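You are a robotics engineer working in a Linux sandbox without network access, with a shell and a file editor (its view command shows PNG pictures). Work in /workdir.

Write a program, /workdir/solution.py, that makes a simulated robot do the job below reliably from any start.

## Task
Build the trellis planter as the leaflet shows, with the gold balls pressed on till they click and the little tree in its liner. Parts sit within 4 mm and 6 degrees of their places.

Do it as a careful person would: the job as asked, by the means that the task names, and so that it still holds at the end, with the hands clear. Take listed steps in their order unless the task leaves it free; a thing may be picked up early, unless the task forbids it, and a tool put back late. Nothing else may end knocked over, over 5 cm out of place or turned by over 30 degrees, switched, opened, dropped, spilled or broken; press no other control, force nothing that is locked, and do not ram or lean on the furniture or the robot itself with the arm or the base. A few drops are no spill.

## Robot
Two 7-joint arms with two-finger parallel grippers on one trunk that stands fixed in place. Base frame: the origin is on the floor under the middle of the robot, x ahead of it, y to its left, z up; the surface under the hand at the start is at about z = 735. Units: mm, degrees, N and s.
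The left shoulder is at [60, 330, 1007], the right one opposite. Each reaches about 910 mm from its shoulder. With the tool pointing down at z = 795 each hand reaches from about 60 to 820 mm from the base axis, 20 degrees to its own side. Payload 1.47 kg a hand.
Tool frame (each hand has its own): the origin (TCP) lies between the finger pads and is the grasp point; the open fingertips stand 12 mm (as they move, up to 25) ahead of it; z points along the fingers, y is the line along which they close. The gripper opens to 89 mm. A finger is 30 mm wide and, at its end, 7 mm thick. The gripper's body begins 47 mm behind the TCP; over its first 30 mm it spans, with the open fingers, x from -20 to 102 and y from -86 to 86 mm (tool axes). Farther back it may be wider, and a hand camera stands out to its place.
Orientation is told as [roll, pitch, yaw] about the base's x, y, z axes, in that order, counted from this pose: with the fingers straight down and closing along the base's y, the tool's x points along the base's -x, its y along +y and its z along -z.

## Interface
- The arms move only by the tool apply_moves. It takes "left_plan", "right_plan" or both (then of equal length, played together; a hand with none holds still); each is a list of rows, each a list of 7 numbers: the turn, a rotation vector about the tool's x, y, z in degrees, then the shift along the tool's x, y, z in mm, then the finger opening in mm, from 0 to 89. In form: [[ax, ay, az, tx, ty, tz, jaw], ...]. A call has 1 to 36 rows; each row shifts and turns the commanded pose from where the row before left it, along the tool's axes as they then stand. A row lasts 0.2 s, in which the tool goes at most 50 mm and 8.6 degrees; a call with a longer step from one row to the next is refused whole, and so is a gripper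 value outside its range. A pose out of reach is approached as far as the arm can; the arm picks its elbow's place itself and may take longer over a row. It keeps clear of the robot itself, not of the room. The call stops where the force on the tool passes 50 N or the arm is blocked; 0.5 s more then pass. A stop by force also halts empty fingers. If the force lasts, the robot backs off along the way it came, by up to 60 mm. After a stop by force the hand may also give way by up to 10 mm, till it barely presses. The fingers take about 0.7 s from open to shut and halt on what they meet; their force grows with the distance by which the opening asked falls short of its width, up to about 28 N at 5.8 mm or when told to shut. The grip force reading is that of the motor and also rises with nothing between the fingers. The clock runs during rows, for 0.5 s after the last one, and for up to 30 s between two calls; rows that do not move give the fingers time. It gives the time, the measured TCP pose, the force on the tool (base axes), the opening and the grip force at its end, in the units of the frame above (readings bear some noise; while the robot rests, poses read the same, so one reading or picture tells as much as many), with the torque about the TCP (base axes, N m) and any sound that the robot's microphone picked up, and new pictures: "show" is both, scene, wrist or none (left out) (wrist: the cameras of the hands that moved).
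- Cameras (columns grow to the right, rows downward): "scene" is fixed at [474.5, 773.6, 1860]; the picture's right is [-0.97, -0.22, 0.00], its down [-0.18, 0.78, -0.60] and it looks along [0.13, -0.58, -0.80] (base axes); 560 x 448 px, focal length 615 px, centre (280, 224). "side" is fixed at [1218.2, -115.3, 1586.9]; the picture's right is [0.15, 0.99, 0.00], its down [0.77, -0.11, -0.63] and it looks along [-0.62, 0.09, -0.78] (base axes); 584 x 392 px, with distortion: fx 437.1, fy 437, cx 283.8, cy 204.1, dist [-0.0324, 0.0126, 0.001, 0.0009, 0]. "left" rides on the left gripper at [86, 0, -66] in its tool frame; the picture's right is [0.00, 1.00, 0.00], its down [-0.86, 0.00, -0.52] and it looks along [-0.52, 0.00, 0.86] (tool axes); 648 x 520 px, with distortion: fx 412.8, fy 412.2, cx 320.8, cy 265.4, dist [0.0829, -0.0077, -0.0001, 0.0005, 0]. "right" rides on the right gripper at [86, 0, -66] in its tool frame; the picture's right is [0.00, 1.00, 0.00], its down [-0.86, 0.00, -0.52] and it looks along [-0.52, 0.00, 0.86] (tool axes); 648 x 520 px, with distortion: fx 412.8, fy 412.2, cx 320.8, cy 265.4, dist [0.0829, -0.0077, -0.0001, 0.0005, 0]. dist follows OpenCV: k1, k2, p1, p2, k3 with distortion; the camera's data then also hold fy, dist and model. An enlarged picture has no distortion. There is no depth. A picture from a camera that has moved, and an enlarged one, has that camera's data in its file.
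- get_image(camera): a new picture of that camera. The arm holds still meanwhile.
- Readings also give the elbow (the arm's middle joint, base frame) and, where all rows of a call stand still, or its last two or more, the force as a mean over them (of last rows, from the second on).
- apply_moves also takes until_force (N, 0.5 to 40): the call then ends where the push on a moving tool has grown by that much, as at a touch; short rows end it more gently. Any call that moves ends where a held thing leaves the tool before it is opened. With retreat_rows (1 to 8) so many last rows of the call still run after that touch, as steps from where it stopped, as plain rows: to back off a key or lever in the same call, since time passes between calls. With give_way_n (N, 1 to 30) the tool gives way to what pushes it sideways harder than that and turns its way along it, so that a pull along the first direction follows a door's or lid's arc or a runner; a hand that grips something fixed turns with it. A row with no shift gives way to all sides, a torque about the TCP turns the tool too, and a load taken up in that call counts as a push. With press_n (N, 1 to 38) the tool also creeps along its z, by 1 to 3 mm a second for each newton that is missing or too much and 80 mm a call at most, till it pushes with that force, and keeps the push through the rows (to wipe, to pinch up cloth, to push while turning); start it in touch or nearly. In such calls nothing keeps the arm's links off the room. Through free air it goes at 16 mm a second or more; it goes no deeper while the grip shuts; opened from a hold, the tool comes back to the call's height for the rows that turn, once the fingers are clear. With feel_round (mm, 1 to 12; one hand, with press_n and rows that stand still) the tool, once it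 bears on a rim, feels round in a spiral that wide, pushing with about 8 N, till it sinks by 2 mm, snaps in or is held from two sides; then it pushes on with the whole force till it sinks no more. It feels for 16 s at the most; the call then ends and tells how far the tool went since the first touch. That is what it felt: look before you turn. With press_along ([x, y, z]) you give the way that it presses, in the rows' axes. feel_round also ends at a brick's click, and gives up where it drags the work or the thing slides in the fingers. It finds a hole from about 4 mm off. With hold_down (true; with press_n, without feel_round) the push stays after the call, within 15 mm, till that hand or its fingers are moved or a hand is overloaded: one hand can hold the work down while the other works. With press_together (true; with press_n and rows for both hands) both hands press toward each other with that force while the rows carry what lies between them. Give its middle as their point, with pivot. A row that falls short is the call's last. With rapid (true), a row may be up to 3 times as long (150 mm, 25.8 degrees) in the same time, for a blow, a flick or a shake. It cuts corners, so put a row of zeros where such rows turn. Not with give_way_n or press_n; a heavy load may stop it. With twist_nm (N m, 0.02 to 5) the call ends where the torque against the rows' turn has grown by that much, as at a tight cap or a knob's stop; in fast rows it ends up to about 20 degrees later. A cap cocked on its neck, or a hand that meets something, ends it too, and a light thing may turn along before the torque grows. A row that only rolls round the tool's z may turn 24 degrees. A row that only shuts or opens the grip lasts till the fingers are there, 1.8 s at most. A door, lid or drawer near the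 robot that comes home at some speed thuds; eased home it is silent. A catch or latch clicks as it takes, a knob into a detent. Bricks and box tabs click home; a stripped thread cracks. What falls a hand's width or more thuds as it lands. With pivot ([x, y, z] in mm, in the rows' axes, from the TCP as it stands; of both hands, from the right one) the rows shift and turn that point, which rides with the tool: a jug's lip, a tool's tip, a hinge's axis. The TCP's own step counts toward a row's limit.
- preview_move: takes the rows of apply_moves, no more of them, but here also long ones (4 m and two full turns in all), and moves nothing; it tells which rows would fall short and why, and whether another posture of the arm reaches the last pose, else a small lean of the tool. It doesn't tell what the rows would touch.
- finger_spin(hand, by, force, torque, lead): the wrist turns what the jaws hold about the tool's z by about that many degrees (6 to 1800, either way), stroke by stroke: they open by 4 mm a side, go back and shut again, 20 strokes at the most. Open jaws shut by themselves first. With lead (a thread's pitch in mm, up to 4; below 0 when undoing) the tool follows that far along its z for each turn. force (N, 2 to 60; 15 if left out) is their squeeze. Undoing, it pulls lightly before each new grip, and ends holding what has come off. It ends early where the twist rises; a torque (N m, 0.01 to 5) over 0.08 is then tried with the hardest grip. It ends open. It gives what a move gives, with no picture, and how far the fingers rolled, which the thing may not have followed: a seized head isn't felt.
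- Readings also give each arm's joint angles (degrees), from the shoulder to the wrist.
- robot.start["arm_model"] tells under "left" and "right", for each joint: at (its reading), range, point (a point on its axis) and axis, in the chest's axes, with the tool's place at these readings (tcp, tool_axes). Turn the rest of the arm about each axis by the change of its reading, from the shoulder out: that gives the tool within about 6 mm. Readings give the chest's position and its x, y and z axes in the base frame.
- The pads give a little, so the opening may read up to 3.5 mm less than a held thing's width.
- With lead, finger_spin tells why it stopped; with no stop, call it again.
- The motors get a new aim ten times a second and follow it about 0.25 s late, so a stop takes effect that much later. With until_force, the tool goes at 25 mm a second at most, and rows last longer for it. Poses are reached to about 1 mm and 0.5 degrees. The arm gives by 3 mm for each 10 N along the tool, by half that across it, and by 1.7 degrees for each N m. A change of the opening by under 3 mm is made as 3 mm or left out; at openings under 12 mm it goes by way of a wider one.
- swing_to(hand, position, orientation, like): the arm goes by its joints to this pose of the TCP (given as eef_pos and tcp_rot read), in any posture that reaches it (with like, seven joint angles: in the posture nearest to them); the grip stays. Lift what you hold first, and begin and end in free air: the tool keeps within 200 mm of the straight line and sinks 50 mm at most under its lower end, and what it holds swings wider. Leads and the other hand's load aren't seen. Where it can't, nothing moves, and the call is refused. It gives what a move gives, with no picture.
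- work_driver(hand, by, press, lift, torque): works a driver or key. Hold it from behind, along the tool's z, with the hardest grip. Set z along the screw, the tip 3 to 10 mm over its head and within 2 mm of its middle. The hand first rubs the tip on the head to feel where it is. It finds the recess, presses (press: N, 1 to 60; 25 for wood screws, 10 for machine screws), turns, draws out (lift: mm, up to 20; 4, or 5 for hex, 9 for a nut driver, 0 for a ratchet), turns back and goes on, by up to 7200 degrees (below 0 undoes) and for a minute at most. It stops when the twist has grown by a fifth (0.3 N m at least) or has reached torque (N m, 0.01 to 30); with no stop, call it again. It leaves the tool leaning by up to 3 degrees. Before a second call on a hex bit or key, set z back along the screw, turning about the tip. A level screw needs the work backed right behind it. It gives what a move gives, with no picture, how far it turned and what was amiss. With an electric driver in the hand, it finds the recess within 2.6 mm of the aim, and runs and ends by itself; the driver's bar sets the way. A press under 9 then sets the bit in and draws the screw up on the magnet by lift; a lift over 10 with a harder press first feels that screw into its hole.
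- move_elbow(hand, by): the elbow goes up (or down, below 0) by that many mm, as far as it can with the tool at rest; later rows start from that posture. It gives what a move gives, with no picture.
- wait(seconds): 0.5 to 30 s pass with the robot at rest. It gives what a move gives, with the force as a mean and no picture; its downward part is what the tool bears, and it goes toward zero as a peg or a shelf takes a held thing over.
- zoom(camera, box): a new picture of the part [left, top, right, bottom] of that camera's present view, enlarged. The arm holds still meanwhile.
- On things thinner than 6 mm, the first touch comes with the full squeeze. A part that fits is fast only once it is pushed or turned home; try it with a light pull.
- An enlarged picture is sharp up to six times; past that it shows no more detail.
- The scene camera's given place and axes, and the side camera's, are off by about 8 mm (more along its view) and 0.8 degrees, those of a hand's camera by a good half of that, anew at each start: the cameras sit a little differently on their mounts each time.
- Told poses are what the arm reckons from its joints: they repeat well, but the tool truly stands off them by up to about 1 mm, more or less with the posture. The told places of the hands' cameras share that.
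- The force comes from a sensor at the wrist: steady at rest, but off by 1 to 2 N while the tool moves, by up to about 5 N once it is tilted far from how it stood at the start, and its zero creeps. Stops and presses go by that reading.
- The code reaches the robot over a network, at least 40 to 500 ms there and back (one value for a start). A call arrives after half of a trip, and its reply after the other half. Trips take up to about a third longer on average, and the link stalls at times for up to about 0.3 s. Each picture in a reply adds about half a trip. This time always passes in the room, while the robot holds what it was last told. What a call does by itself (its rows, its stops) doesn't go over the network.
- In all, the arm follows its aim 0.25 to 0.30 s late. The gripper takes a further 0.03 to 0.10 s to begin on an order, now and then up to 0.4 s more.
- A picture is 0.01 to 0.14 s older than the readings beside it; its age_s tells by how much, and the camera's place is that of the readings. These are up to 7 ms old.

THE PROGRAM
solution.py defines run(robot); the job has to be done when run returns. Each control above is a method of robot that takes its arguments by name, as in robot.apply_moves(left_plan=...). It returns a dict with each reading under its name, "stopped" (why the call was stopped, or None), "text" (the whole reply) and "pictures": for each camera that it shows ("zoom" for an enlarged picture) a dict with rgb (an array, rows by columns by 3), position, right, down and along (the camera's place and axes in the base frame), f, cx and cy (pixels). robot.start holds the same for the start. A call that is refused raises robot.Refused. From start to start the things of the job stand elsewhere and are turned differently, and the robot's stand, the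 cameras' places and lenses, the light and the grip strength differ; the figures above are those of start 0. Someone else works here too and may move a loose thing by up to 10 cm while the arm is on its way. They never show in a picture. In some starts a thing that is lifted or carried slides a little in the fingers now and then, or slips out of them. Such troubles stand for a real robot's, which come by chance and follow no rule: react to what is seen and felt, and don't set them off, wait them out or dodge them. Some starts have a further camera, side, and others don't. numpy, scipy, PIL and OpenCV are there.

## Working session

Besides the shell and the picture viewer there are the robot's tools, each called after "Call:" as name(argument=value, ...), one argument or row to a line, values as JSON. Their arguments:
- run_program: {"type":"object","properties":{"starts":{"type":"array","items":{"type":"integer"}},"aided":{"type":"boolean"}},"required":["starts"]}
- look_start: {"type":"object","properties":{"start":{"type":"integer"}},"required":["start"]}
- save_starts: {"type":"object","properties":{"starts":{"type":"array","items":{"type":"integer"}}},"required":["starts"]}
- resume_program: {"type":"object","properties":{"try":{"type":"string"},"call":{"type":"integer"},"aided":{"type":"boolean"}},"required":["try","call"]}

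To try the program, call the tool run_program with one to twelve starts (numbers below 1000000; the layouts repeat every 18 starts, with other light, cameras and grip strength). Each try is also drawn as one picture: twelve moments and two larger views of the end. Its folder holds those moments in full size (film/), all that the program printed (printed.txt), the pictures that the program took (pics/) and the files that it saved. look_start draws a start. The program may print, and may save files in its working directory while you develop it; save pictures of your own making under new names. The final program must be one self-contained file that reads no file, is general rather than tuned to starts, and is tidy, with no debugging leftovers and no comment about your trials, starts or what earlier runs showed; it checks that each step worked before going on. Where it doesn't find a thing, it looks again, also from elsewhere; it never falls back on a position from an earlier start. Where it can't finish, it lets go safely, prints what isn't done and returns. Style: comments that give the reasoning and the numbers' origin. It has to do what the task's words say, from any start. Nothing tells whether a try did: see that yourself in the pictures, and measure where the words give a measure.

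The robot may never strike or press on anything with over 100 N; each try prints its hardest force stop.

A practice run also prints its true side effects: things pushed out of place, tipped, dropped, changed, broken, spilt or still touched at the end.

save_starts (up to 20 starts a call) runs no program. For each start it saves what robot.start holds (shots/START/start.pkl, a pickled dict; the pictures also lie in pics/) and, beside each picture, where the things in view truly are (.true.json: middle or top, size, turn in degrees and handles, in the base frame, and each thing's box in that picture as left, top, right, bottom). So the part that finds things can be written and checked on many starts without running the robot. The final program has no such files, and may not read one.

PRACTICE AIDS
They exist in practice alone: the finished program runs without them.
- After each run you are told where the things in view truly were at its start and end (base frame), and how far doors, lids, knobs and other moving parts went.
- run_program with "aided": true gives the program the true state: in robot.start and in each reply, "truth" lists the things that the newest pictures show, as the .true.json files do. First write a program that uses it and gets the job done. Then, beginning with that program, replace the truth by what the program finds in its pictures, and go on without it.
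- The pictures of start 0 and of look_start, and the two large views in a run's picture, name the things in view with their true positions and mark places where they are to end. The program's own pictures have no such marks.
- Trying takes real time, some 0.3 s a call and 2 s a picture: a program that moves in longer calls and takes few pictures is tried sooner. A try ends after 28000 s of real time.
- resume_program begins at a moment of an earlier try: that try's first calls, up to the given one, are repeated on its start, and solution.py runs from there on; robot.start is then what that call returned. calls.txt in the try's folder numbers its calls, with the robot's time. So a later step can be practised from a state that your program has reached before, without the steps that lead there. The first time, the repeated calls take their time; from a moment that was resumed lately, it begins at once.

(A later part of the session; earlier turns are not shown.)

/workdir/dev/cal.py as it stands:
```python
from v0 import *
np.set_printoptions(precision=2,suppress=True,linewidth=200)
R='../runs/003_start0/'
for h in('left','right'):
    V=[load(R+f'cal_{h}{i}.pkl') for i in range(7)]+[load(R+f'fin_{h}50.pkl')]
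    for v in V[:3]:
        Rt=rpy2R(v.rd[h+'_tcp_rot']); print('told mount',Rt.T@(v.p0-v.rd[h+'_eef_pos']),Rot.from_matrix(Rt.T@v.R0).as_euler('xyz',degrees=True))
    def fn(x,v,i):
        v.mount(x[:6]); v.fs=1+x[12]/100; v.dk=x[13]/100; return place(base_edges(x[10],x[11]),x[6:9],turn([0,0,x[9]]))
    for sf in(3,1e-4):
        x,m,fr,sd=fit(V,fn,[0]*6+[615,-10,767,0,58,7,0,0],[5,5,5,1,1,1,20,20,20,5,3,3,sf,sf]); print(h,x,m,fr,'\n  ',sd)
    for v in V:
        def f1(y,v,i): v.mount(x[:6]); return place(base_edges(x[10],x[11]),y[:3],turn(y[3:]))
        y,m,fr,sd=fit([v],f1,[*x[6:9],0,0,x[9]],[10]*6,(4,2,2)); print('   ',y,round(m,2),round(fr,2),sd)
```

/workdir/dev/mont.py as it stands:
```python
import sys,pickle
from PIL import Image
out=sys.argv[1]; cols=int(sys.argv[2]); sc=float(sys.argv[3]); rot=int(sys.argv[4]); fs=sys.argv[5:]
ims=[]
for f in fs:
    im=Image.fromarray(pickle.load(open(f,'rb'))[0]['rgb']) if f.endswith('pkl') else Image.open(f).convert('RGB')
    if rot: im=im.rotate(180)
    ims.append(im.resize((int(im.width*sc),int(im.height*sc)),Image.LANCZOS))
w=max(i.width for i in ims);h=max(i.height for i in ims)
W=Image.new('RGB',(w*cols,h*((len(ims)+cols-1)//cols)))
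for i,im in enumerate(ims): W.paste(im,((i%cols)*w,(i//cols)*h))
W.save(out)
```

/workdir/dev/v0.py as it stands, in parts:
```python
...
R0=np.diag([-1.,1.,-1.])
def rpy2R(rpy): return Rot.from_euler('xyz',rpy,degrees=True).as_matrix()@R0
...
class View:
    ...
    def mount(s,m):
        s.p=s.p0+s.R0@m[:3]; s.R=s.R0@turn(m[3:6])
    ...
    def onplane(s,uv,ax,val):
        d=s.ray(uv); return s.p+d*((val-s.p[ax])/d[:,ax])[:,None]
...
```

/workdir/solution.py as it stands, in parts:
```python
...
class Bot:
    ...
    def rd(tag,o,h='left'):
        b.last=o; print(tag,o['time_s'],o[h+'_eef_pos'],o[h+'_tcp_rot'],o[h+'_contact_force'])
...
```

```bash
cd /workdir/dev; cat >> v0.py <<'E'
CAM_R=Rot.from_euler('xyz',[-31.16,0.06,89.98],degrees=True).as_matrix()
def load(f):
    v=View(*pickle.load(open(f,'rb')))
    h=min(('left','right'),key=lambda h:np.linalg.norm(v.p0-v.rd[h+'_eef_pos'])); v.h=h
    v.Rt=v.R0@CAM_R.T; v.pt=np.array(v.rd[h+'_eef_pos']); v.p0=v.pt+v.Rt@[86,0,-66]
    return v
E
sed -i '/for v in V\[:3\]/,+1d' cal.py; python3 cal.py
cat > t.py <<'E'
from v0 import *
np.set_printoptions(precision=2,suppress=True,linewidth=200)
for s in range(0,18,2):
    st=pickle.load(open(f'../shots/{s}/start.pkl','rb'))
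    for h in('left','right'):
        v=View(st['pictures'][h]); Rt=rpy2R(st[h+'_tcp_rot'])
        print(s,h,st[h+'_tcp_rot'],Rt.T@(v.p0-st[h+'_eef_pos']),Rot.from_matrix(Rt.T@v.R0).as_euler('xyz',degrees=True),v.f,v.c,v.dist[:2],v.rgb.shape,st[h+'_joint angles'])
E
python3 t.py
```

```text
left [  1.44   4.08   2.46   0.33  -0.07   0.21 614.77  -9.51 765.92  -0.09  58.11   7.35   0.05   0.25] 0.20754650198384847 0.9683321604503871 
   [0.16 0.15 0.39 0.03 0.04 0.06 0.03 0.03 0.14 0.07 0.03 0.03 0.13 0.52]
left [  1.45   4.05   2.66   0.33  -0.07   0.2  614.78  -9.51 765.9   -0.09  58.11   7.35   0.     0.  ] 0.20474401041707474 0.9690358902181563 
   [0.16 0.13 0.1  0.02 0.04 0.06 0.03 0.03 0.12 0.07 0.03 0.03 0.   0.  ]
    [614.81  -9.36 766.     0.02  -0.03  -0.08] 0.09 1.0 [0.07 0.09 0.12 0.16 0.1  0.05]
    [614.68  -9.53 765.92   0.    -0.01  -0.1 ] 0.1 1.0 [0.09 0.07 0.12 0.1  0.16 0.06]
    [614.84  -9.56 765.93   0.08   0.1   -0.07] 0.12 1.0 [0.07 0.08 0.13 0.16 0.1  0.05]
    [614.83  -9.42 765.93   0.04  -0.05  -0.1 ] 0.1 1.0 [0.1  0.08 0.2  0.15 0.23 0.07]
    [614.85  -9.59 765.67   0.1   -0.02  -0.08] 0.09 1.0 [0.12 0.1  0.21 0.21 0.13 0.08]
    [614.86  -9.5  765.66   0.15  -0.02  -0.08] 0.11 1.0 [0.07 0.07 0.08 0.11 0.06 0.05]
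    [614.64 -10.09 765.86   0.09  -0.02  -0.09] 0.07 1.0 [0.07 0.07 0.19 0.15 0.13 0.05]
    [614.86  -9.66 766.01  -0.    -0.03  -0.11] 0.11 0.98 [0.05 0.11 0.08 0.17 0.07 0.05]
right [  3.06  -1.99  -9.69  -0.39  -0.13  -0.4  615.32  -9.71 767.19  -0.04  58.07   7.27  -0.01  -0.47] 0.14836021574626773 0.9971969166082691 
   [0.17 0.14 0.41 0.03 0.04 0.06 0.04 0.04 0.12 0.06 0.03 0.03 0.14 0.56]
right [  3.05  -1.93  -9.9   -0.38  -0.13  -0.4  615.32  -9.71 767.24  -0.04  58.08   7.26   0.    -0.  ] 0.1516869441946534 0.9971969166082691 
   [0.17 0.12 0.1  0.03 0.04 0.06 0.04 0.04 0.1  0.06 0.03 0.03 0.   0.  ]
    [615.32  -9.67 767.43   0.09  -0.1   -0.02] 0.08 1.0 [0.08 0.09 0.14 0.17 0.1  0.06]
    [615.3   -9.74 767.36  -0.03   0.05  -0.02] 0.1 1.0 [0.07 0.08 0.17 0.12 0.15 0.06]
    [615.3   -9.74 767.36  -0.02   0.05  -0.02] 0.1 1.0 [0.07 0.08 0.17 0.12 0.15 0.06]
    [615.3   -9.75 767.37  -0.02   0.05  -0.03] 0.11 1.0 [0.07 0.08 0.17 0.12 0.15 0.06]
    [615.36  -9.75 767.03   0.07  -0.11  -0.03] 0.1 1.0 [0.14 0.1  0.23 0.22 0.13 0.08]
    [615.43  -9.79 767.16   0.07  -0.04  -0.01] 0.11 1.0 [0.1  0.08 0.09 0.11 0.07 0.06]
    [615.39  -9.65 766.93  -0.06   0.    -0.01] 0.1 1.0 [0.09 0.08 0.22 0.16 0.13 0.06]
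    [615.33  -9.74 767.2    0.06  -0.02  -0.05] 0.16 0.97 [0.06 0.11 0.09 0.18 0.08 0.06]
0 left [0.0, 0.0, 0.0] [ 86.3   1.8 -66.2] [-31.11   0.1   89.96] [412.8 412.2] [320.8 265.4] [ 0.08 -0.01] (520, 648, 3) [40.8, -8.7, -12.1, 114.8, -1.9, 73.8, -150.6]
0 right [0.0, 0.0, 0.0] [ 85.3  -0.1 -66.6] [-31.2    0.08  89.99] [412.8 412.2] [320.8 265.4] [ 0.08 -0.01] (520, 648, 3) [-69.2, 27.9, 92.7, 107.3, -28.8, 75.9, -148.5]
2 left [0.0, 0.0, 0.0] [ 86.8   1.4 -66.2] [-31.16   0.02  90.  ] [412.8 412.2] [320.8 265.4] [ 0.08 -0.01] (520, 648, 3) [-11.8, 8.4, -30.8, 93.9, 4.4, 79.0, 136.8]
2 right [0.0, 0.0, 0.0] [ 85.3   0.2 -66.6] [-31.16   0.04  90.02] [412.8 412.2] [320.8 265.4] [ 0.08 -0.01] (520, 648, 3) [-26.7, -15.7, -16.3, 112.1, -4.4, 83.0, 138.1]
4 left [-0.2, -0.1, -0.1] [ 85.19   0.32 -66.35] [-31.18   0.1   90.01] [412.8 412.2] [320.8 265.4] [ 0.08 -0.01] (520, 648, 3) [-14.4, 8.3, -29.8, 96.7, 4.4, 76.2, 134.9]
4 right [0.1, 0.0, 0.0] [ 86.2   -1.28 -66.7 ] [-31.16   0.08  90.05] [412.8 412.2] [320.8 265.4] [ 0.08 -0.01] (520, 648, 3) [-40.3, -15.1, -3.3, 113.3, -0.8, 81.8, 136.6]
6 left [-0.1, 0.0, -0.1] [ 86.9   -0.87 -66.3 ] [-31.08  -0.04  89.99] [412.8 412.2] [320.8 265.4] [ 0.08 -0.01] (520, 648, 3) [45.0, -8.3, -15.5, 111.4, -2.2, 76.6, -149.9]
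6 right [0.0, 0.0, 0.1] [ 87.1    0.65 -66.6 ] [-31.1   -0.06  90.05] [412.8 412.2] [320.8 265.4] [ 0.08 -0.01] (520, 648, 3) [81.3, -44.6, -51.7, 119.7, -33.5, 91.4, -141.8]
8 left [-0.1, 0.0, 0.1] [ 85.4   -0.97 -66.3 ] [-31.06   0.04  89.98] [412.8 412.2] [320.8 265.4] [ 0.08 -0.01] (520, 648, 3) [5.0, 10.5, -43.5, 102.7, 7.7, 69.9, 139.4]
8 right [-0.1, 0.1, -0.1] [ 87.32  -0.87 -66.85] [-31.11  -0.01  89.91] [412.8 412.2] [320.8 265.4] [ 0.08 -0.01] (520, 648, 3) [-86.2, 36.3, 104.0, 111.6, -35.7, 80.7, -152.3]
10 left [0.0, 0.1, -0.2] [ 87.62   1.19 -66.25] [-31.09  -0.02  89.94] [412.8 412.2] [320.8 265.4] [ 0.08 -0.01] (520, 648, 3) [-56.1, -15.2, 7.5, 121.4, 1.9, 73.8, 130.4]
10 right [0.0, -0.1, 0.0] [ 85.38   1.   -66.85] [-31.15  -0.07  89.97] [412.8 412.2] [320.8 265.4] [ 0.08 -0.01] (520, 648, 3) [85.4, -22.9, -50.4, 114.4, -17.8, 81.0, -139.8]
12 left [0.0, 0.0, 0.0] [ 87.6   0.8 -66.2] [-31.13   0.04  90.  ] [412.8 412.2] [320.8 265.4] [ 0.08 -0.01] (520, 648, 3) [64.4, -21.3, -41.4, 113.4, -14.0, 83.2, -153.2]
12 right [0.1, -0.1, -0.1] [ 85.69   0.87 -66.75] [-31.14   0.02  90.  ] [412.8 412.2] [320.8 265.4] [ 0.08 -0.01] (520, 648, 3) [82.2, -25.2, -49.0, 119.4, -19.1, 78.3, -139.9]
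14 left [0.0, 0.0, 0.1] [ 87.7    0.55 -66.2 ] [-31.24  -0.09  90.05] [412.8 412.2] [320.8 265.4] [ 0.08 -0.01] (520, 648, 3) [-25.0, 7.9, -16.8, 89.3, 2.3, 83.2, 138.1]
14 right [0.0, -0.1, 0.0] [ 85.68   0.9  -66.85] [-31.2   -0.04  90.02] [412.8 412.2] [320.8 265.4] [ 0.08 -0.01] (520, 648, 3) [81.8, -29.1, -47.1, 116.5, -20.9, 84.6, -139.3]
16 left [0.0, 0.0, 0.1] [ 86.6    1.25 -66.3 ] [-31.11   0.05  90.  ] [412.8 412.2] [320.8 265.4] [ 0.08 -0.01] (520, 648, 3) [-52.3, -15.5, 8.3, 120.0, 2.3, 75.4, 135.2]
16 right [-0.1, -0.1, 0.0] [ 86.28  -0.12 -66.05] [-31.08   0.01  89.91] [412.8 412.2] [320.8 265.4] [ 0.08 -0.01] (520, 648, 3) [83.2, -20.1, -50.1, 118.4, -16.0, 75.4, -141.0]
```

```bash
cd /workdir/dev; cat > t.py <<'E'
from v0 import *
np.set_printoptions(precision=1,suppress=True,linewidth=200)
M={'left':np.array([1.45,4.05,2.66,0.33,-0.07,0.2]),'right':np.array([3.05,-1.93,-9.9,-0.38,-0.13,-0.4])}
OFF={'left':np.array([-.2,.5,-1.1]),'right':np.array([.3,.3,.2])}
def q(n,k,what,ax,val,pts,sc=1):
    v=load(f'../runs/003_start0/{n}.pkl'); v.mount(M[v.h]); v.p=v.p-OFF[v.h]
    uv=np.array([647,519])-(np.array(pts)/sc-[(k%3)*648,(k//3)*520])
    print(n,what,*v.onplane(uv,ax,val))
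q('panelAz',0,'face',0,622.5,[(78,73),(567,70),(125,397),(520,395),(124,110),(520,108)])
q('panelAz',0,'rack',0,615.5,[(86,413),(558,409),(94,461),(551,457)])
q('panelBz',1,'top',2,843,[(683,295),(1255,298),(688,275),(1251,277),(738,58),(1199,59)])
q('panelCz',2,'rack foot',2,745,[(1583,437),(1662,438),(1843,437),(1932,437),(1374,90),(1349,256)])
q('panelCz',2,'rack top',2,757,[(1581,409),(1665,410),(1609,377),(1638,377),(1612,374),(1633,374)])
q('panelCz',2,'top',2,843,[(1609,119),(1640,119)])
q('ballAz',3,'ball',0,681,[(312,599),(152,765),(473,765),(214,885),(409,885),(210,1025),(411,1025)])
q('rimAz',4,'rim',2,768,[(751,715),(1090,671),(1294,910),(811,737),(1061,702),(1173,865),(816,940)])
q('rimAz',4,'holes',2,768,[(786,727),(1071,688),(1219,882),(777,979),(758,982),(796,975)])
q('rimAz',4,'sleeper',2,759,[(838,755),(863,751),(854,928),(887,922),(1011,730),(1036,726),(1100,880),(1131,872),(1146,966),(1183,958)])
q('postAz',6,'top',2,860,[(216,1408),(542,1409),(253,1110),(556,1112),(313,1341),(453,1342),(477,1318),(296,1316),(489,1190)])
q('postBz',7,'face',0,549.5,[(881,1357),(1150,1358),(957,1356),(1070,1356),(976,1408),(1052,1408)])
q('postBz',7,'pin',0,560,[(997,1093),(1035,1093),(972,1144),(1059,1144),(972,1342),(1056,1342)])
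q('linerAz',8,'top',2,865,[(1434,1310),(1827,1310),(1630,1132),(1630,1497),(1450,1310),(1812,1310),(1630,1465),(1630,1483)])
q('linerAz',8,'floor',2,748,[(1630,1320),(1519,1420),(1735,1420)])
q('treeAz',0,'tree',0,760,[(268,12),(184,100),(353,100),(268,190),(251,250),(283,250),(266,335),(164,372),(368,372),(177,350),(355,350)],0.8)
q('rimAz',4,'leaflet',2,735,[(730,692),(1220,680)])
q('rimAz',4,'board',2,745,[(650,772),(1240,692)])
E
python3 t.py
```

```text
panelAz face [622.5 320.3 843.2] [622.5 218.4 842.9] [622.5 320.6 761.1] [622.5 217.9 760.7] [622.5 311.6 835.4] [622.5 227.2 835.1]
panelAz rack [615.5 329.  761.2] [615.5 210.1 761.2] [615.5 329.2 745.7] [615.5 209.6 745.8]
panelBz top [622.9 320.9 843. ] [622.4 218.7 843. ] [626.9 320.8 843. ] [626.6 218.5 843. ] [680.8 320.5 843. ] [680.5 218.5 843. ]
panelCz rack foot [615.7 210.5 745. ] [633.6 210.2 745. ] [674.4 210.2 745. ] [694.5 210.1 745. ] [556.2 315.2 745. ] [556.5 259.8 745. ]
panelCz rack top [615.7 211.9 757. ] [633.8 211.5 757. ] [621.7 219.6 757. ] [628.1 219.5 757. ] [622.4 220.3 757. ] [627.  220.3 757. ]
panelCz top [622.5 218.4 843. ] [627.1 218.4 843. ]
ballAz ball [681.  131.9 778.8] [681.  143.8 766.5] [681.  119.9 766.5] [681.  139.3 757. ] [681.  124.4 757. ] [681.  139.8 745.3] [681.  124.  745.3]
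rimAz rim [865.7  61.4 768. ] [864.3 -81.8 768. ] [721.9 -81.6 768. ] [842.5  38.6 768. ] [841.6 -60.2 768. ] [745.2 -59.3 768. ] [745.4  38.9 768. ]
rimAz holes [852.4  47.8 768. ] [851.7 -68.2 768. ] [735.9 -68.3 768. ] [736.2  48.  768. ] [736.5  52.3 768. ] [736.1  43.7 768. ]
rimAz sleeper [841.5  30.4 759. ] [841.6  20.9 759. ] [754.4  30.4 759. ] [754.1  21.5 759. ] [840.6 -38.7 759. ] [840.7 -49.5 759. ] [753.  -41.4 759. ] [753.6 -51.6 759. ] [721.9 -41.1 759. ] [721.6 -51.4 759. ]
postAz top [ 549.7 -223.4  860. ] [ 549.8 -244.5  860. ] [ 570.7 -223.3  860. ] [ 570.7 -244.4  860. ] [ 554.2 -229.2  860. ] [ 554.2 -238.4  860. ] [ 555.9 -239.9  860. ] [ 555.9 -227.9  860. ] [ 564.9 -240.1  860. ]
postBz face [ 549.5 -224.2  861. ] [ 549.5 -245.1  861.1] [ 549.5 -230.1  861.2] [ 549.5 -238.9  861.2] [ 549.5 -231.6  857.1] [ 549.5 -237.6  857.2]
postBz pin [ 560.  -233.2  881.2] [ 560.  -236.2  881.2] [ 560.  -231.2  877.2] [ 560.  -238.2  877.2] [ 560.  -231.3  861.3] [ 560.  -238.2  861.4]
linerAz top [ 653.5 -150.5  865. ] [ 654.2 -237.7  865. ] [ 702.7 -194.   865. ] [ 614.7 -194.   865. ] [ 653.6 -154.1  865. ] [ 654.2 -234.4  865. ] [ 620.7 -194.   865. ] [ 617.3 -194.   865. ]
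linerAz floor [ 699.4 -195.5  748. ] [ 661.  -155.8  748. ] [ 661.6 -233.1  748. ]
treeAz tree [ 760.  -327.6  964.4] [ 760.  -298.9  936.6] [ 760.  -356.9  936.8] [ 760.  -327.8  906.3] [ 760.  -321.7  884.8] [ 760.  -333.4  884.8] [ 760.  -327.2  852.4] [ 760.  -288.1  837.4] [ 760.  -366.5  837.7] [ 760.  -293.4  846.3] [ 760.  -361.1  846.6]
rimAz leaflet [956.5  86.5 735. ] [ 895.8 -174.2  735. ]
rimAz board [871.8 107.8 745. ] [ 865.1 -164.1  745. ]
```

```bash
cd /workdir; cat > dev/lib1.py <<'E'
import numpy as np, cv2, pickle, time
from scipy.spatial.transform import Rotation as Rot
np.set_printoptions(precision=1,suppress=True,linewidth=200)
R0=np.diag([-1.,1.,-1.])
def rpy2R(rpy): return Rot.from_euler('xyz',rpy,degrees=True).as_matrix()@R0
def R2rpy(R): return Rot.from_matrix(R@R0.T).as_euler('xyz',degrees=True)
class Arm:
    def __init__(s,robot,h):
        s.r=robot; s.h=h; s.last=robot.start; s.jaw=89; s.sync()
    def pose(s): return np.array(s.last[s.h+'_eef_pos'],float), rpy2R(s.last[s.h+'_tcp_rot'])
    def sync(s): s.p,s.R=s.pose()
    def log(s,tag):
        L=s.last;h=s.h; p,R=s.pose()
        extra={k:v for k,v in L.items() if not k.startswith(('left','right','chest')) and k not in('text','pictures','truth','time_s','stopped')}
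        print(tag,h[0],L['time_s'],s.p,'err',p-s.p,Rot.from_matrix(R@s.R.T).as_rotvec(degrees=True),'F',L[h+'_contact_force'],L[h+'_ft_torque'],'w',L[h+'_width'],L[h+'_finger_force'],'q',np.round(L[h+'_joint angles']).astype(int),L['stopped'] or '',extra or '')
    def go(s,p=None,rpy=None,jaw=None,step=45,still=2,**kw):
        p=s.p if p is None else np.array(p,float); R=s.R if rpy is None else rpy2R(rpy)
        if jaw is not None: s.jaw=jaw
        rv=Rot.from_matrix(s.R.T@R).as_rotvec()
        n=int(max(1,np.ceil(np.linalg.norm(p-s.p)/step),np.ceil(np.degrees(np.linalg.norm(rv))/8)))
        out=[];Rc=s.R
        for i in range(n):
            out.append([*np.degrees(rv/n),*(Rc.T@(p-s.p)/n),s.jaw]); Rc=Rc@Rot.from_rotvec(rv/n).as_matrix()
        rows=[[float(x) for x in r] for r in out]+[[0]*6+[s.jaw]]*still
        s.last=s.r.apply_moves(**{s.h+'_plan':rows},**kw); s.p,s.R=p,R
        s.log('go')
        if s.last['stopped']: s.sync()
        return s.last
    def swing(s,p,rpy,like):
        s.last=s.r.swing_to(hand=s.h,position=p,orientation=rpy,like=like); s.p=np.array(p,float); s.R=rpy2R(rpy); s.log('swing')
    def save(s,name,pic):
        pickle.dump((pic,{k:v for k,v in s.last.items() if k not in('pictures',)}),open(name+'.pkl','wb'))
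    def shot(s,name):
        s.last=s.r.wait(seconds=0.5)
        o=s.r.get_image(camera=s.h); s.save(name,o['pictures'][s.h]); return o
    def zoom(s,box,name):
        o=s.r.zoom(camera=s.h,box=[int(b) for b in box]); s.save(name,o['pictures']['zoom']); return o
E
cat dev/lib1.py > solution.py; cat >> solution.py <<'E'
def run(robot):
    L=Arm(robot,'left'); R=Arm(robot,'right')
    L.swing([420,450,1050],[0,0,180],[-18,-20,0,120,0,80,0])
    R.swing([420,-450,1050],[0,0,180],[-18,-20,0,120,0,80,0])
    o=robot.preview_move(left_plan=[[0,0,0,300,-200,0,89],[0,0,0,300,0,0,89]]); print(o)
    o=robot.preview_move(left_plan=[[0,0,0,30,0,0,89]]); print(o)
    # gripper shape
    R.go([440,-150,900],[0,0,180]); 
    L.go([440,200,1050],[0,0,270]); L.go([440,120,1030],[0,-58,270]); L.shot('g_side')
    R.go([440,-150,900],[0,0,270]); L.shot('g_89')
    R.go(jaw=30,still=4); L.shot('g_30')
    R.go(rpy=[0,0,180]); R.go(rpy=[0,0,90],jaw=5,still=4); L.shot('g_5')
    L.go([440,250,1050],[0,0,270])
    # a post
    R.go([540,-182,950],[0,0,180],jaw=34)
    R.go([560.3,-181.7,930]); R.shot('pre')
    R.go([560.3,-181.7,851],step=20); R.go(jaw=0,still=0); R.shot('grip')
    R.go([560.3,-181.7,880],step=5); R.go([560.3,-181.7,910]); R.shot('held')
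    R.go([557.3,-67.7,883]); R.shot('over'); R.zoom([240,150,400,280],'overz')
    L.go([557,120,900],[0,-30,270]); L.go([557,80,850],[0,-40,270]);  L.shot('watch'); L.zoom([240,180,400,310],'watchz')
    o=R.go([557.3,-67.7,850],step=1,until_force=4); print(o['text'])
    R.go(); R.go(); L.zoom([240,180,400,310],'watchz2')
    p=R.p.copy()
    for d in (1,2,3,5,8,0): R.go(p+[0,d,0.5])
    R.go(jaw=34,still=0); R.go([557.3,-67.7,930],step=20);  R.shot('done')
    print([(t['name'],t['centre']) for t in R.shot('done')['truth'] if t['name'][:2] in('gr','pl')])
E
```

```text
(no output)
```

Call:
run_program(
  starts=[0],
  aided=true,
)

```text
start 0: the program ran to its end; ended at 90 s after 57 calls; force stops 0; side effects: none; picture: runs/004_start0/film.png
truly, at the start (base frame, mm): grooved post middle [560.0, -182.0, 813.0], turned -90.0 degrees; grooved post middle [560.0, -234.0, 813.0], turned -90.0 degrees; grooved post middle [560.0, -286.0, 813.0], turned -90.0 degrees; grooved post middle [560.0, -338.0, 813.0], turned -90.0 degrees; trellis panel middle [625.0, 270.0, 794.0], turned -90.0 degrees; trellis panel middle [683.0, 270.0, 794.0], turned -90.0 degrees; trellis panel middle [741.0, 270.0, 794.0], turned -90.0 degrees; trellis panel middle [799.0, 270.0, 794.0], turned -90.0 degrees; planter rim middle [794.0, -10.0, 763.0], turned -90.0 degrees; zinc liner middle [660.0, -194.0, 805.0], turned 127.0 degrees; silk box tree middle [760.0, -327.0, 853.0], turned -78.0 degrees; ball finial middle [523.0, 337.0, 761.0], turned -166.0 degrees; ball finial middle [533.0, 143.0, 761.0], turned 107.0 degrees; ball finial middle [681.0, 132.0, 761.0], turned -64.0 degrees; ball finial middle [828.0, 94.0, 761.0], turned -58.0 degrees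; planter base middle [615.0, -10.0, 756.0], turned -90.0 degrees
truly, at the end (base frame, mm): grooved post middle [557.0, -68.0, 819.0], turned -90.0 degrees; grooved post middle [560.0, -234.0, 813.0], turned -90.0 degrees; grooved post middle [560.0, -286.0, 813.0], turned -90.0 degrees; grooved post middle [560.0, -338.0, 813.0], turned -90.0 degrees; trellis panel middle [625.0, 270.0, 794.0], turned -90.0 degrees; trellis panel middle [683.0, 270.0, 794.0], turned -90.0 degrees; trellis panel middle [741.0, 270.0, 794.0], turned -90.0 degrees; trellis panel middle [799.0, 270.0, 794.0], turned -90.0 degrees; planter rim middle [794.0, -10.0, 763.0], turned -90.0 degrees; zinc liner middle [660.0, -194.0, 805.0], turned 127.0 degrees; silk box tree middle [760.0, -327.0, 853.0], turned -78.0 degrees; ball finial middle [523.0, 337.0, 761.0], turned -166.0 degrees; ball finial middle [533.0, 143.0, 761.0], turned 107.0 degrees; ball finial middle [681.0, 132.0, 761.0], turned -64.0 degrees; ball finial middle [828.0, 94.0, 761.0], turned -58.0 degrees; planter base middle [615.0, -10.0, 756.0], turned -90.0 degrees
t_width: 88.7
left_finger_force: 0.0
left_joint angles: [-11.2, 23.8, 29.4, 117.3, 45.1, 39.4, 69.8]
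left_elbow: [221.8, 336.1, 1257.0]
right_eef_pos: [557.4, -68.0, 857.0]
right_tcp_rot: [-0.1, 0.0, 179.9]
right_contact_force: [0.1, -0.1, 0.1]
right_ft_torque: [0.02, -0.02, 0.0]
right_width: 20.9
right_finger_force: 27.9
right_joint angles: [11.6, 25.3, 18.4, 103.5, -9.6, 52.6, 34.3]
right_elbow: [224.0, -279.9, 1250.9]
right joints allow a turn about the tool's z of: [150.0, -240.0]
chest position: [-0.1, 0.2, 1007.3]
chest axes: [[1.0, 0.0, 0.0], [0.0, 1.0, 0.0], [0.0, 0.0, 1.0]]
stopped in row 30 (right hand): the force on the tool changed by as much as was asked; the commanded pose now lies on the row's line, as far along as the tool got
go r 73.9 [557.4 -68.  857. ] err [0. 0. 0.] [0. 0. 0.] F [-0.1, -0.3, 0.3] [0.02, 0.0, 0.0] w 20.9 27.9 q [ 12  25  18 104 -10  53  34]  
go r 75.3 [557.4 -68.  857. ] err [0.  0.1 0. ] [0. 0. 0.] F [-0.1, -0.2, 0.3] [0.01, 0.0, 0.0] w 20.9 27.5 q [ 12  25  18 104 -10  53  34]  
go r 77.0 [557.4 -67.  857.5] err [-0.3 -0.1 -0.4] [-0.1  0.  -0. ] F [0.3, -0.8, 0.1] [-0.04, 0.02, 0.01] w 20.9 27.9 q [ 12  25  18 103 -10  53  34]  
go r 78.4 [557.4 -66.  857.5] err [ 0.1 -0.6 -0.2] [-0.4  0.1  0. ] F [-0.7, -2.6, 0.3] [-0.2, 0.08, 0.01] w 20.9 28.2 q [ 12  26  18 103 -10  53  35]  
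go r 79.8 [557.4 -65.  857.5] err [ 0.  -1.4 -0.3] [-0.5  0.  -0. ] F [-0.3, -3.3, 0.0] [-0.29, 0.03, 0.01] w 20.9 28.1 q [ 12  26  18 103 -10  53  35]  
go r 81.2 [557.4 -63.  857.5] err [ 0.4 -2.5 -0.3] [-0.8  0.1  0. ] F [-0.4, -4.7, 0.9] [-0.42, 0.06, 0.01] w 20.9 27.7 q [ 12  26  18 103 -10  54  35]  
go r 82.5 [557.4 -60.  857.5] err [ 0.4 -4.  -0.3] [-1.3  0.1 -0.1] F [-1.1, -7.3, 1.8] [-0.61, 0.06, 0.02] w 20.9 27.9 q [ 13  26  18 102 -11  54  36]  
go r 83.9 [557.4 -68.  857.5] err [-0.3  0.8 -0.2] [ 0.1 -0.   0. ] F [0.0, 0.1, 0.1] [0.02, 0.01, 0.0] w 20.9 27.9 q [ 12  25  18 103 -10  53  34]  
go r 85.1 [557.4 -68.  857.5] err [-0.2  0.7 -0.2] [ 0.1 -0.   0. ] F [-0.2, 0.1, 0.3] [-0.01, -0.03, 0.01] w 34.0 0.1 q [ 12  25  18 103 -10  53  34]  
go r 87.1 [557.3 -67.7 930. ] err [-0.1  0.3 -0.2] [ 0.1 -0.   0. ] F [-0.1, -0.3, -0.2] [0.05, -0.01, 0.0] w 34.0 0.1 q [11 20 19 98 -7 63 33]  
[('grooved post', [557.0, -68.0, 819.0]), ('grooved post', [560.0, -234.0, 813.0]), ('grooved post', [560.0, -286.0, 813.0]), ('grooved post', [560.0, -338.0, 813.0]), ('planter rim', [794.0, -10.0, 763.0]), ('planter base', [615.0, -10.0, 756.0])]
```

```bash
cd /workdir; R=$(ls -d runs/* | tail -1); head -26 $R/printed.txt | cut -c1-700; python3 dev/mont.py dev/a.png 3 1 1 $R/{g_side,g_89,g_30,g_5,watchz,over}.pkl
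```

```text
swing l 3.5 [ 420.  450. 1050.] err [-0.3  0.1  0.2] [-0.1 -0.1 -0. ] F [0.2, -0.1, -0.2] [0.01, 0.03, 0.0] w 88.7 0.0 q [ -8 -20  -9 123  -3  77 -16]  
swing r 7.1 [ 420. -450. 1050.] err [0.3 0.3 0.1] [ 0.  -0.2  0. ] F [0.0, -0.4, 0.0] [0.06, -0.01, -0.01] w 88.7 0.2 q [ -9 -20  -8 123  -3  76 -16]  
{'stopped': None, 'text': 'left hand would fall short: row 1, 2 (row 1: the arm is stretched; short by 78.0 mm and 0.0 degrees; no clear posture reaches the last pose from here)', 'left hand would fall short': 'row 1, 2 (row 1: the arm is stretched; short by 78.0 mm and 0.0 degrees; no clear posture reaches the last pose from here)', 'truth': [{'name': 'grooved post', 'centre': [560.0, -182.0, 813.0], 'size': [21.0, 21.0, 136.0], 'yaw': -90.0, 'tilt': 0, 'foot_top_z': [745.0, 881.0]}, {'name': 'grooved post', 'centre': [560.0, -234.0, 813.0], 'size': [21.0, 21.0, 136.0], 'yaw': -90.0, 'tilt': 0, 'foot_top_z': [745.0, 881.0]}, {'name': 'grooved post', 'centre': [560.0, -286.0, 813.0], 'size':
{'stopped': None, 'text': 'every row is in reach', 'every row is in reach': '', 'truth': [{'name': 'grooved post', 'centre': [560.0, -182.0, 813.0], 'size': [21.0, 21.0, 136.0], 'yaw': -90.0, 'tilt': 0, 'foot_top_z': [745.0, 881.0]}, {'name': 'grooved post', 'centre': [560.0, -234.0, 813.0], 'size': [21.0, 21.0, 136.0], 'yaw': -90.0, 'tilt': 0, 'foot_top_z': [745.0, 881.0]}, {'name': 'grooved post', 'centre': [560.0, -286.0, 813.0], 'size': [21.0, 21.0, 136.0], 'yaw': -90.0, 'tilt': 0, 'foot_top_z': [745.0, 881.0]}, {'name': 'grooved post', 'centre': [560.0, -338.0, 813.0], 'size': [21.0, 21.0, 136.0], 'yaw': -90.0, 'tilt': 0, 'foot_top_z': [745.0, 881.0]}, {'name': 'trellis panel', 'centre'
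go r 10.3 [ 440. -150.  900.] err [-0.3  0.3 -0.4] [ 0.  -0.1  0. ] F [-0.1, 0.2, -0.1] [-0.04, -0.02, 0.0] w 88.7 0.0 q [  6  -5  19 134   2  51  24]  
go l 13.9 [ 440.  200. 1050.] err [0.  0.  0.2] [-0.2  0.   0. ] F [0.2, 0.1, 0.0] [0.0, 0.03, 0.0] w 88.7 0.1 q [-11 -17  26 119   8  77 102]  
go l 16.7 [ 440.  120. 1030.] err [-0.1  0.6  0.2] [-0.1  0.1 -0.1] F [0.4, 0.2, -0.8] [-0.12, 0.02, -0.05] w 88.7 0.1 q [ -4 -14   7 136  64  73  63]  
go r 22.0 [ 440. -150.  900.] err [ 0.  -0.6 -0.2] [ 0.1 -0.1  0.1] F [-0.3, 0.0, 0.1] [0.0, -0.04, 0.0] w 88.7 0.0 q [ 11  -5  14 134   2  51 -66]  
go r 25.7 [ 440. -150.  900.] err [ 0.  -0.6 -0.2] [ 0.1 -0.1  0.1] F [-0.2, 0.0, 0.2] [0.0, -0.03, 0.0] w 29.5 0.1 q [ 11  -5  14 134   2  51 -66]  
go r 31.1 [ 440. -150.  900.] err [-0.3  0.1 -0.2] [-0.  -0.1 -0.1] F [0.1, 0.0, 0.0] [-0.01, 0.01, 0.0] w 29.5 0.0 q [  7  -5  18 134   2  51  24]  
go r 35.0 [ 440. -150.  900.] err [-0.3  0.  -0.3] [ 0.1 -0.1  0.2] F [0.0, -0.1, 0.0] [0.02, 0.0, 0.0] w 5.6 0.1 q [  4  -5  21 134   2  51 114]  
go l 39.4 [ 440.  250. 1050.] err [-0.1  0.4  0.2] [-0.1  0.1  0.2] F [0.0, 0.0, -0.1] [-0.01, 0.0, -0.01] w 88.7 0.0 q [-12 -19  20 121   7  77  96]  
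go r 43.0 [ 540. -182.  950.] err [ 0.3  0.  -0.3] [ 0.1 -0.   0. ] F [-0.2, 0.0, 0.1] [-0.01, -0.04, 0.0] w 33.7 0.1 q [  0   7  18 111  -2  62  19]  
go r 44.4 [ 560.3 -181.7  930. ] err [ 0.1 -0.4 -0.6] [ 0.1 -0.  -0.1] F [0.0, 0.0, 0.1] [-0.01, 0.0, 0.0] w 33.7 0.1 q [  0  12  17 109  -4  60  20]  
go r 47.9 [ 560.3 -181.7  851. ] err [-0.3  0.4 -0.3] [ 0.1 -0.  -0.1] F [0.0, 0.0, 0.2] [0.0, 0.0, 0.0] w 33.7 0.2 q [  1  18  16 114  -7  48  21]  
go r 49.1 [ 560.3 -181.7  851. ] err [-0.2  0.4 -0.1] [ 0.1 -0.  -0.1] F [-0.2, 0.0, 0.4] [-0.02, -0.02, 0.0] w 20.9 28.2 q [  1  18  16 114  -7  48  21]  
go r 53.1 [ 560.3 -181.7  880. ] err [ 0.1 -0.1 -0.2] [ 0.1 -0.  -0.1] F [0.0, -0.1, -0.2] [0.01, 0.0, 0.0] w 20.9 28.0 q [  1  16  16 112  -6  52  20]  
go r 54.5 [ 560.3 -181.7  910. ] err [-0.2 -0.1 -0.4] [ 0.1 -0.  -0.1] F [-0.2, 0.1, -0.4] [-0.01, -0.03, 0.0] w 20.9 27.7 q [  1  14  17 110  -4  57  20]  
go r 57.9 [557.3 -67.7 883. ] err [ 0.3  0.1 -0.8] [ 0.1 -0.  -0.1] F [0.3, 0.1, -0.1] [-0.02, 0.04, 0.0] w 20.9 27.9 q [ 11  23  19 102  -9  56  34]  
go l 62.2 [557. 120. 900.] err [-0.4  0.3 -0.2] [0.2 0.2 0. ] F [0.4, 0.1, -0.6] [-0.08, 0.06, -0.03] w 88.7 0.0 q [ -8  15  22 116  32  48  82]  
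go l 63.9 [557.  80. 850.] err [-0.2  0.1 -0.1] [ 0.3 -0.2 -0.1] F [0.5, -0.1, -0.4] [-0.05, 0.04, -0.05] w 88.7 0.2 q [-11  24  29 117  45  39  70]  
go r 72.5 [557.3 -67.7 850. ] err [ 0.1 -0.3  7. ] [ 0.1 -0.  -0.1] F [0.1, -0.1, 0.1] [0.02, -0.02, 0.0] w 20.9 27.9 q [ 12  25  18 104 -10  53  34] stopped in row 30 (right hand): the force on the tool changed by as much as was asked; the commanded pose now lies on the row's line, as far along as the tool got {'stopped in row 30 (right hand)': "the force on the tool changed by as much as was asked; the commanded pose now lies on the row's line, as far along as the tool got"}
time_s: 72.5
left_eef_pos: [556.8, 80.2, 850.0]
left_tcp_rot: [0.2, -39.7, -90.2]
left_contact_force: [0.3, 0.0, -0.7]
```

View /workdir/dev/a.png

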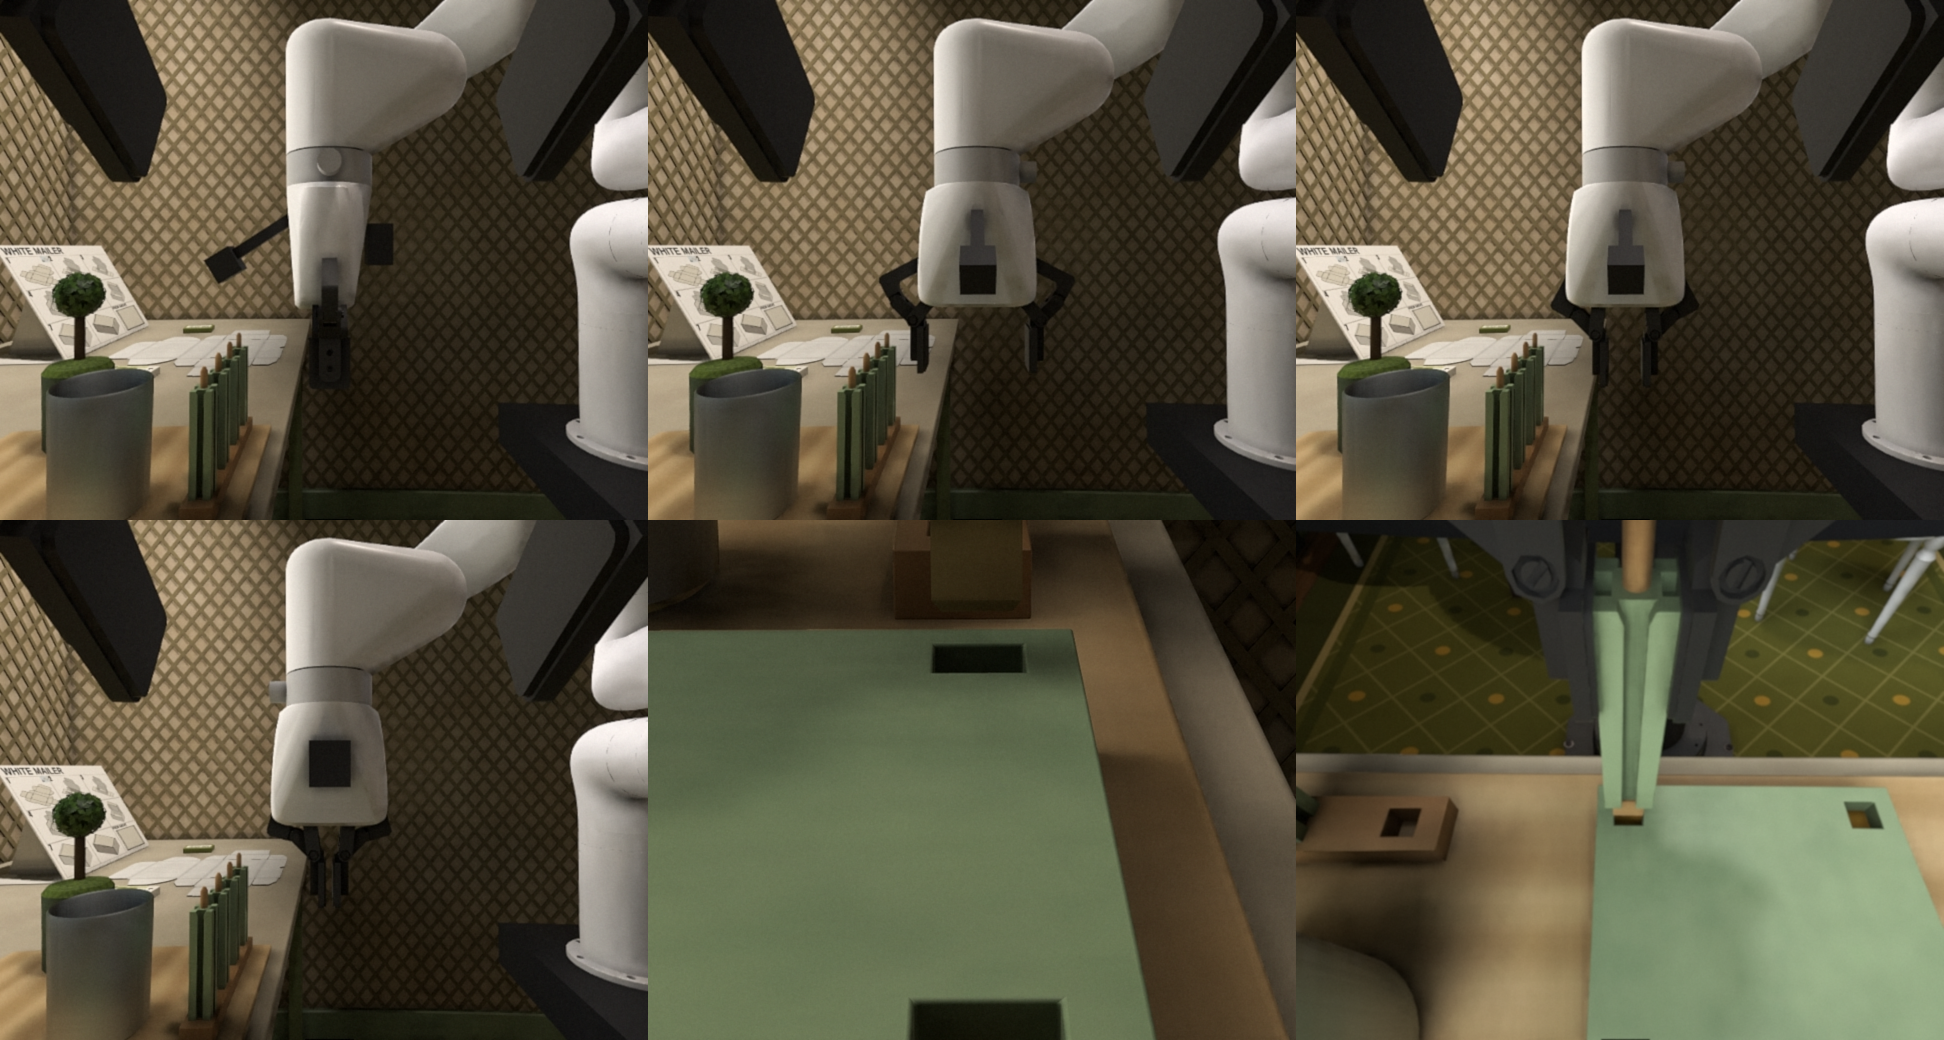

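```bash
cd /workdir/dev; sed -i '/^q(/d; s/003_start0/004_start0/' t.py; cat >> t.py <<'E'
def g(n,k,what,pts,y=-150):
    v=load(f'../runs/004_start0/{n}.pkl'); v.mount(M[v.h]); v.p=v.p-OFF[v.h]
    uv=np.array([647,519])-(np.array(pts)-[(k%3)*648,(k//3)*520])
    print(n,what,*(v.onplane(uv,1,y)-[440,-150,900])[:,[0,2]])
g('g_side',0,'camera',[(204,262),(221,283),(246,266),(231,246),(288,218)],-135)
g('g_side',0,'body',[(294,303),(355,303),(287,183),(372,183),(392,224),(392,265),(286,45),(328,18),(466,70),(440,110),(385,143)],-140)
g('g_side',0,'finger',[(310,387),(350,387),(310,340),(350,340),(313,310),(347,310)],-95)
g('g_89',1,'open',[(880,280),(888,302),(897,318),(910,322),(910,360),(917,372),(918,258),(917,300),(1037,300),(1074,280)],-142)
g('g_30',2,'30',[(1551,302),(1555,312),(1585,340),(1591,345),(1591,373),(1599,385),(1565,283),(1699,302),(1666,340),(1659,373)],-142)
g('g_5',3,'5',[(267,828),(270,836),(302,858),(309,865),(309,893),(392,828),(357,858),(349,893)],-142)
q('watchz',4,'tenon',1,-61.5,[(932,560),(1022,560),(932,599),(1019,599),(941,608),(1010,608)])
q('watchz',4,'socket',2,767,[(932,645),(1023,645),(931,673),(1027,673)])
E
python3 t.py
```

```text
g_side camera [105.4  83.8] [91.2 65.7] [70.  80.2] [82.6 97.3] [ 34.  121.2]
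g_side body [29.5 47.6] [-23.6  47.4] [ 35.1 151.7] [-38.3 151.5] [-55.7 116.1] [-55.7  80.4] [ 34.8 266.8] [ -0.7 288.5] [-116.9  245.1] [-95.8 212.7] [-49.4 185.5]
g_side finger [ 14. -10.] [-16.4 -10.1] [13.9 25.6] [-16.5  25.5] [11.6 48.4] [-14.3  48.3]
g_89 open [83.6 67.7] [76.7 48.4] [69.  34.4] [57.7 30.8] [57.7 -2.3] [ 51.6 -12.8] [50.5 86.8] [51.6 50. ] [-53.3  49.7] [-85.4  67.2]
g_30 30 [63.8 48.4] [60.3 39.6] [34.2 14.9] [29.  10.6] [ 29.  -13.8] [ 22.1 -24.3] [51.5 64.9] [-65.4  48. ] [-36.6  14.7] [-30.3 -14. ]
g_5 5 [53.4 43. ] [50.8 36. ] [22.9 16.6] [16.8 10.5] [ 16.8 -13.9] [-55.9  42.7] [-25.2  16.5] [-18.1 -14. ]
watchz tenon [563.8 -61.5 785.4] [550.  -61.5 785.3] [563.9 -61.5 779.2] [550.5 -61.5 779.1] [562.5 -61.5 777.8] [551.9 -61.5 777.7]
watchz socket [564.3 -76.5 767. ] [549.3 -76.1 767. ] [564.2 -62.  767. ] [549.2 -61.7 767. ]
```

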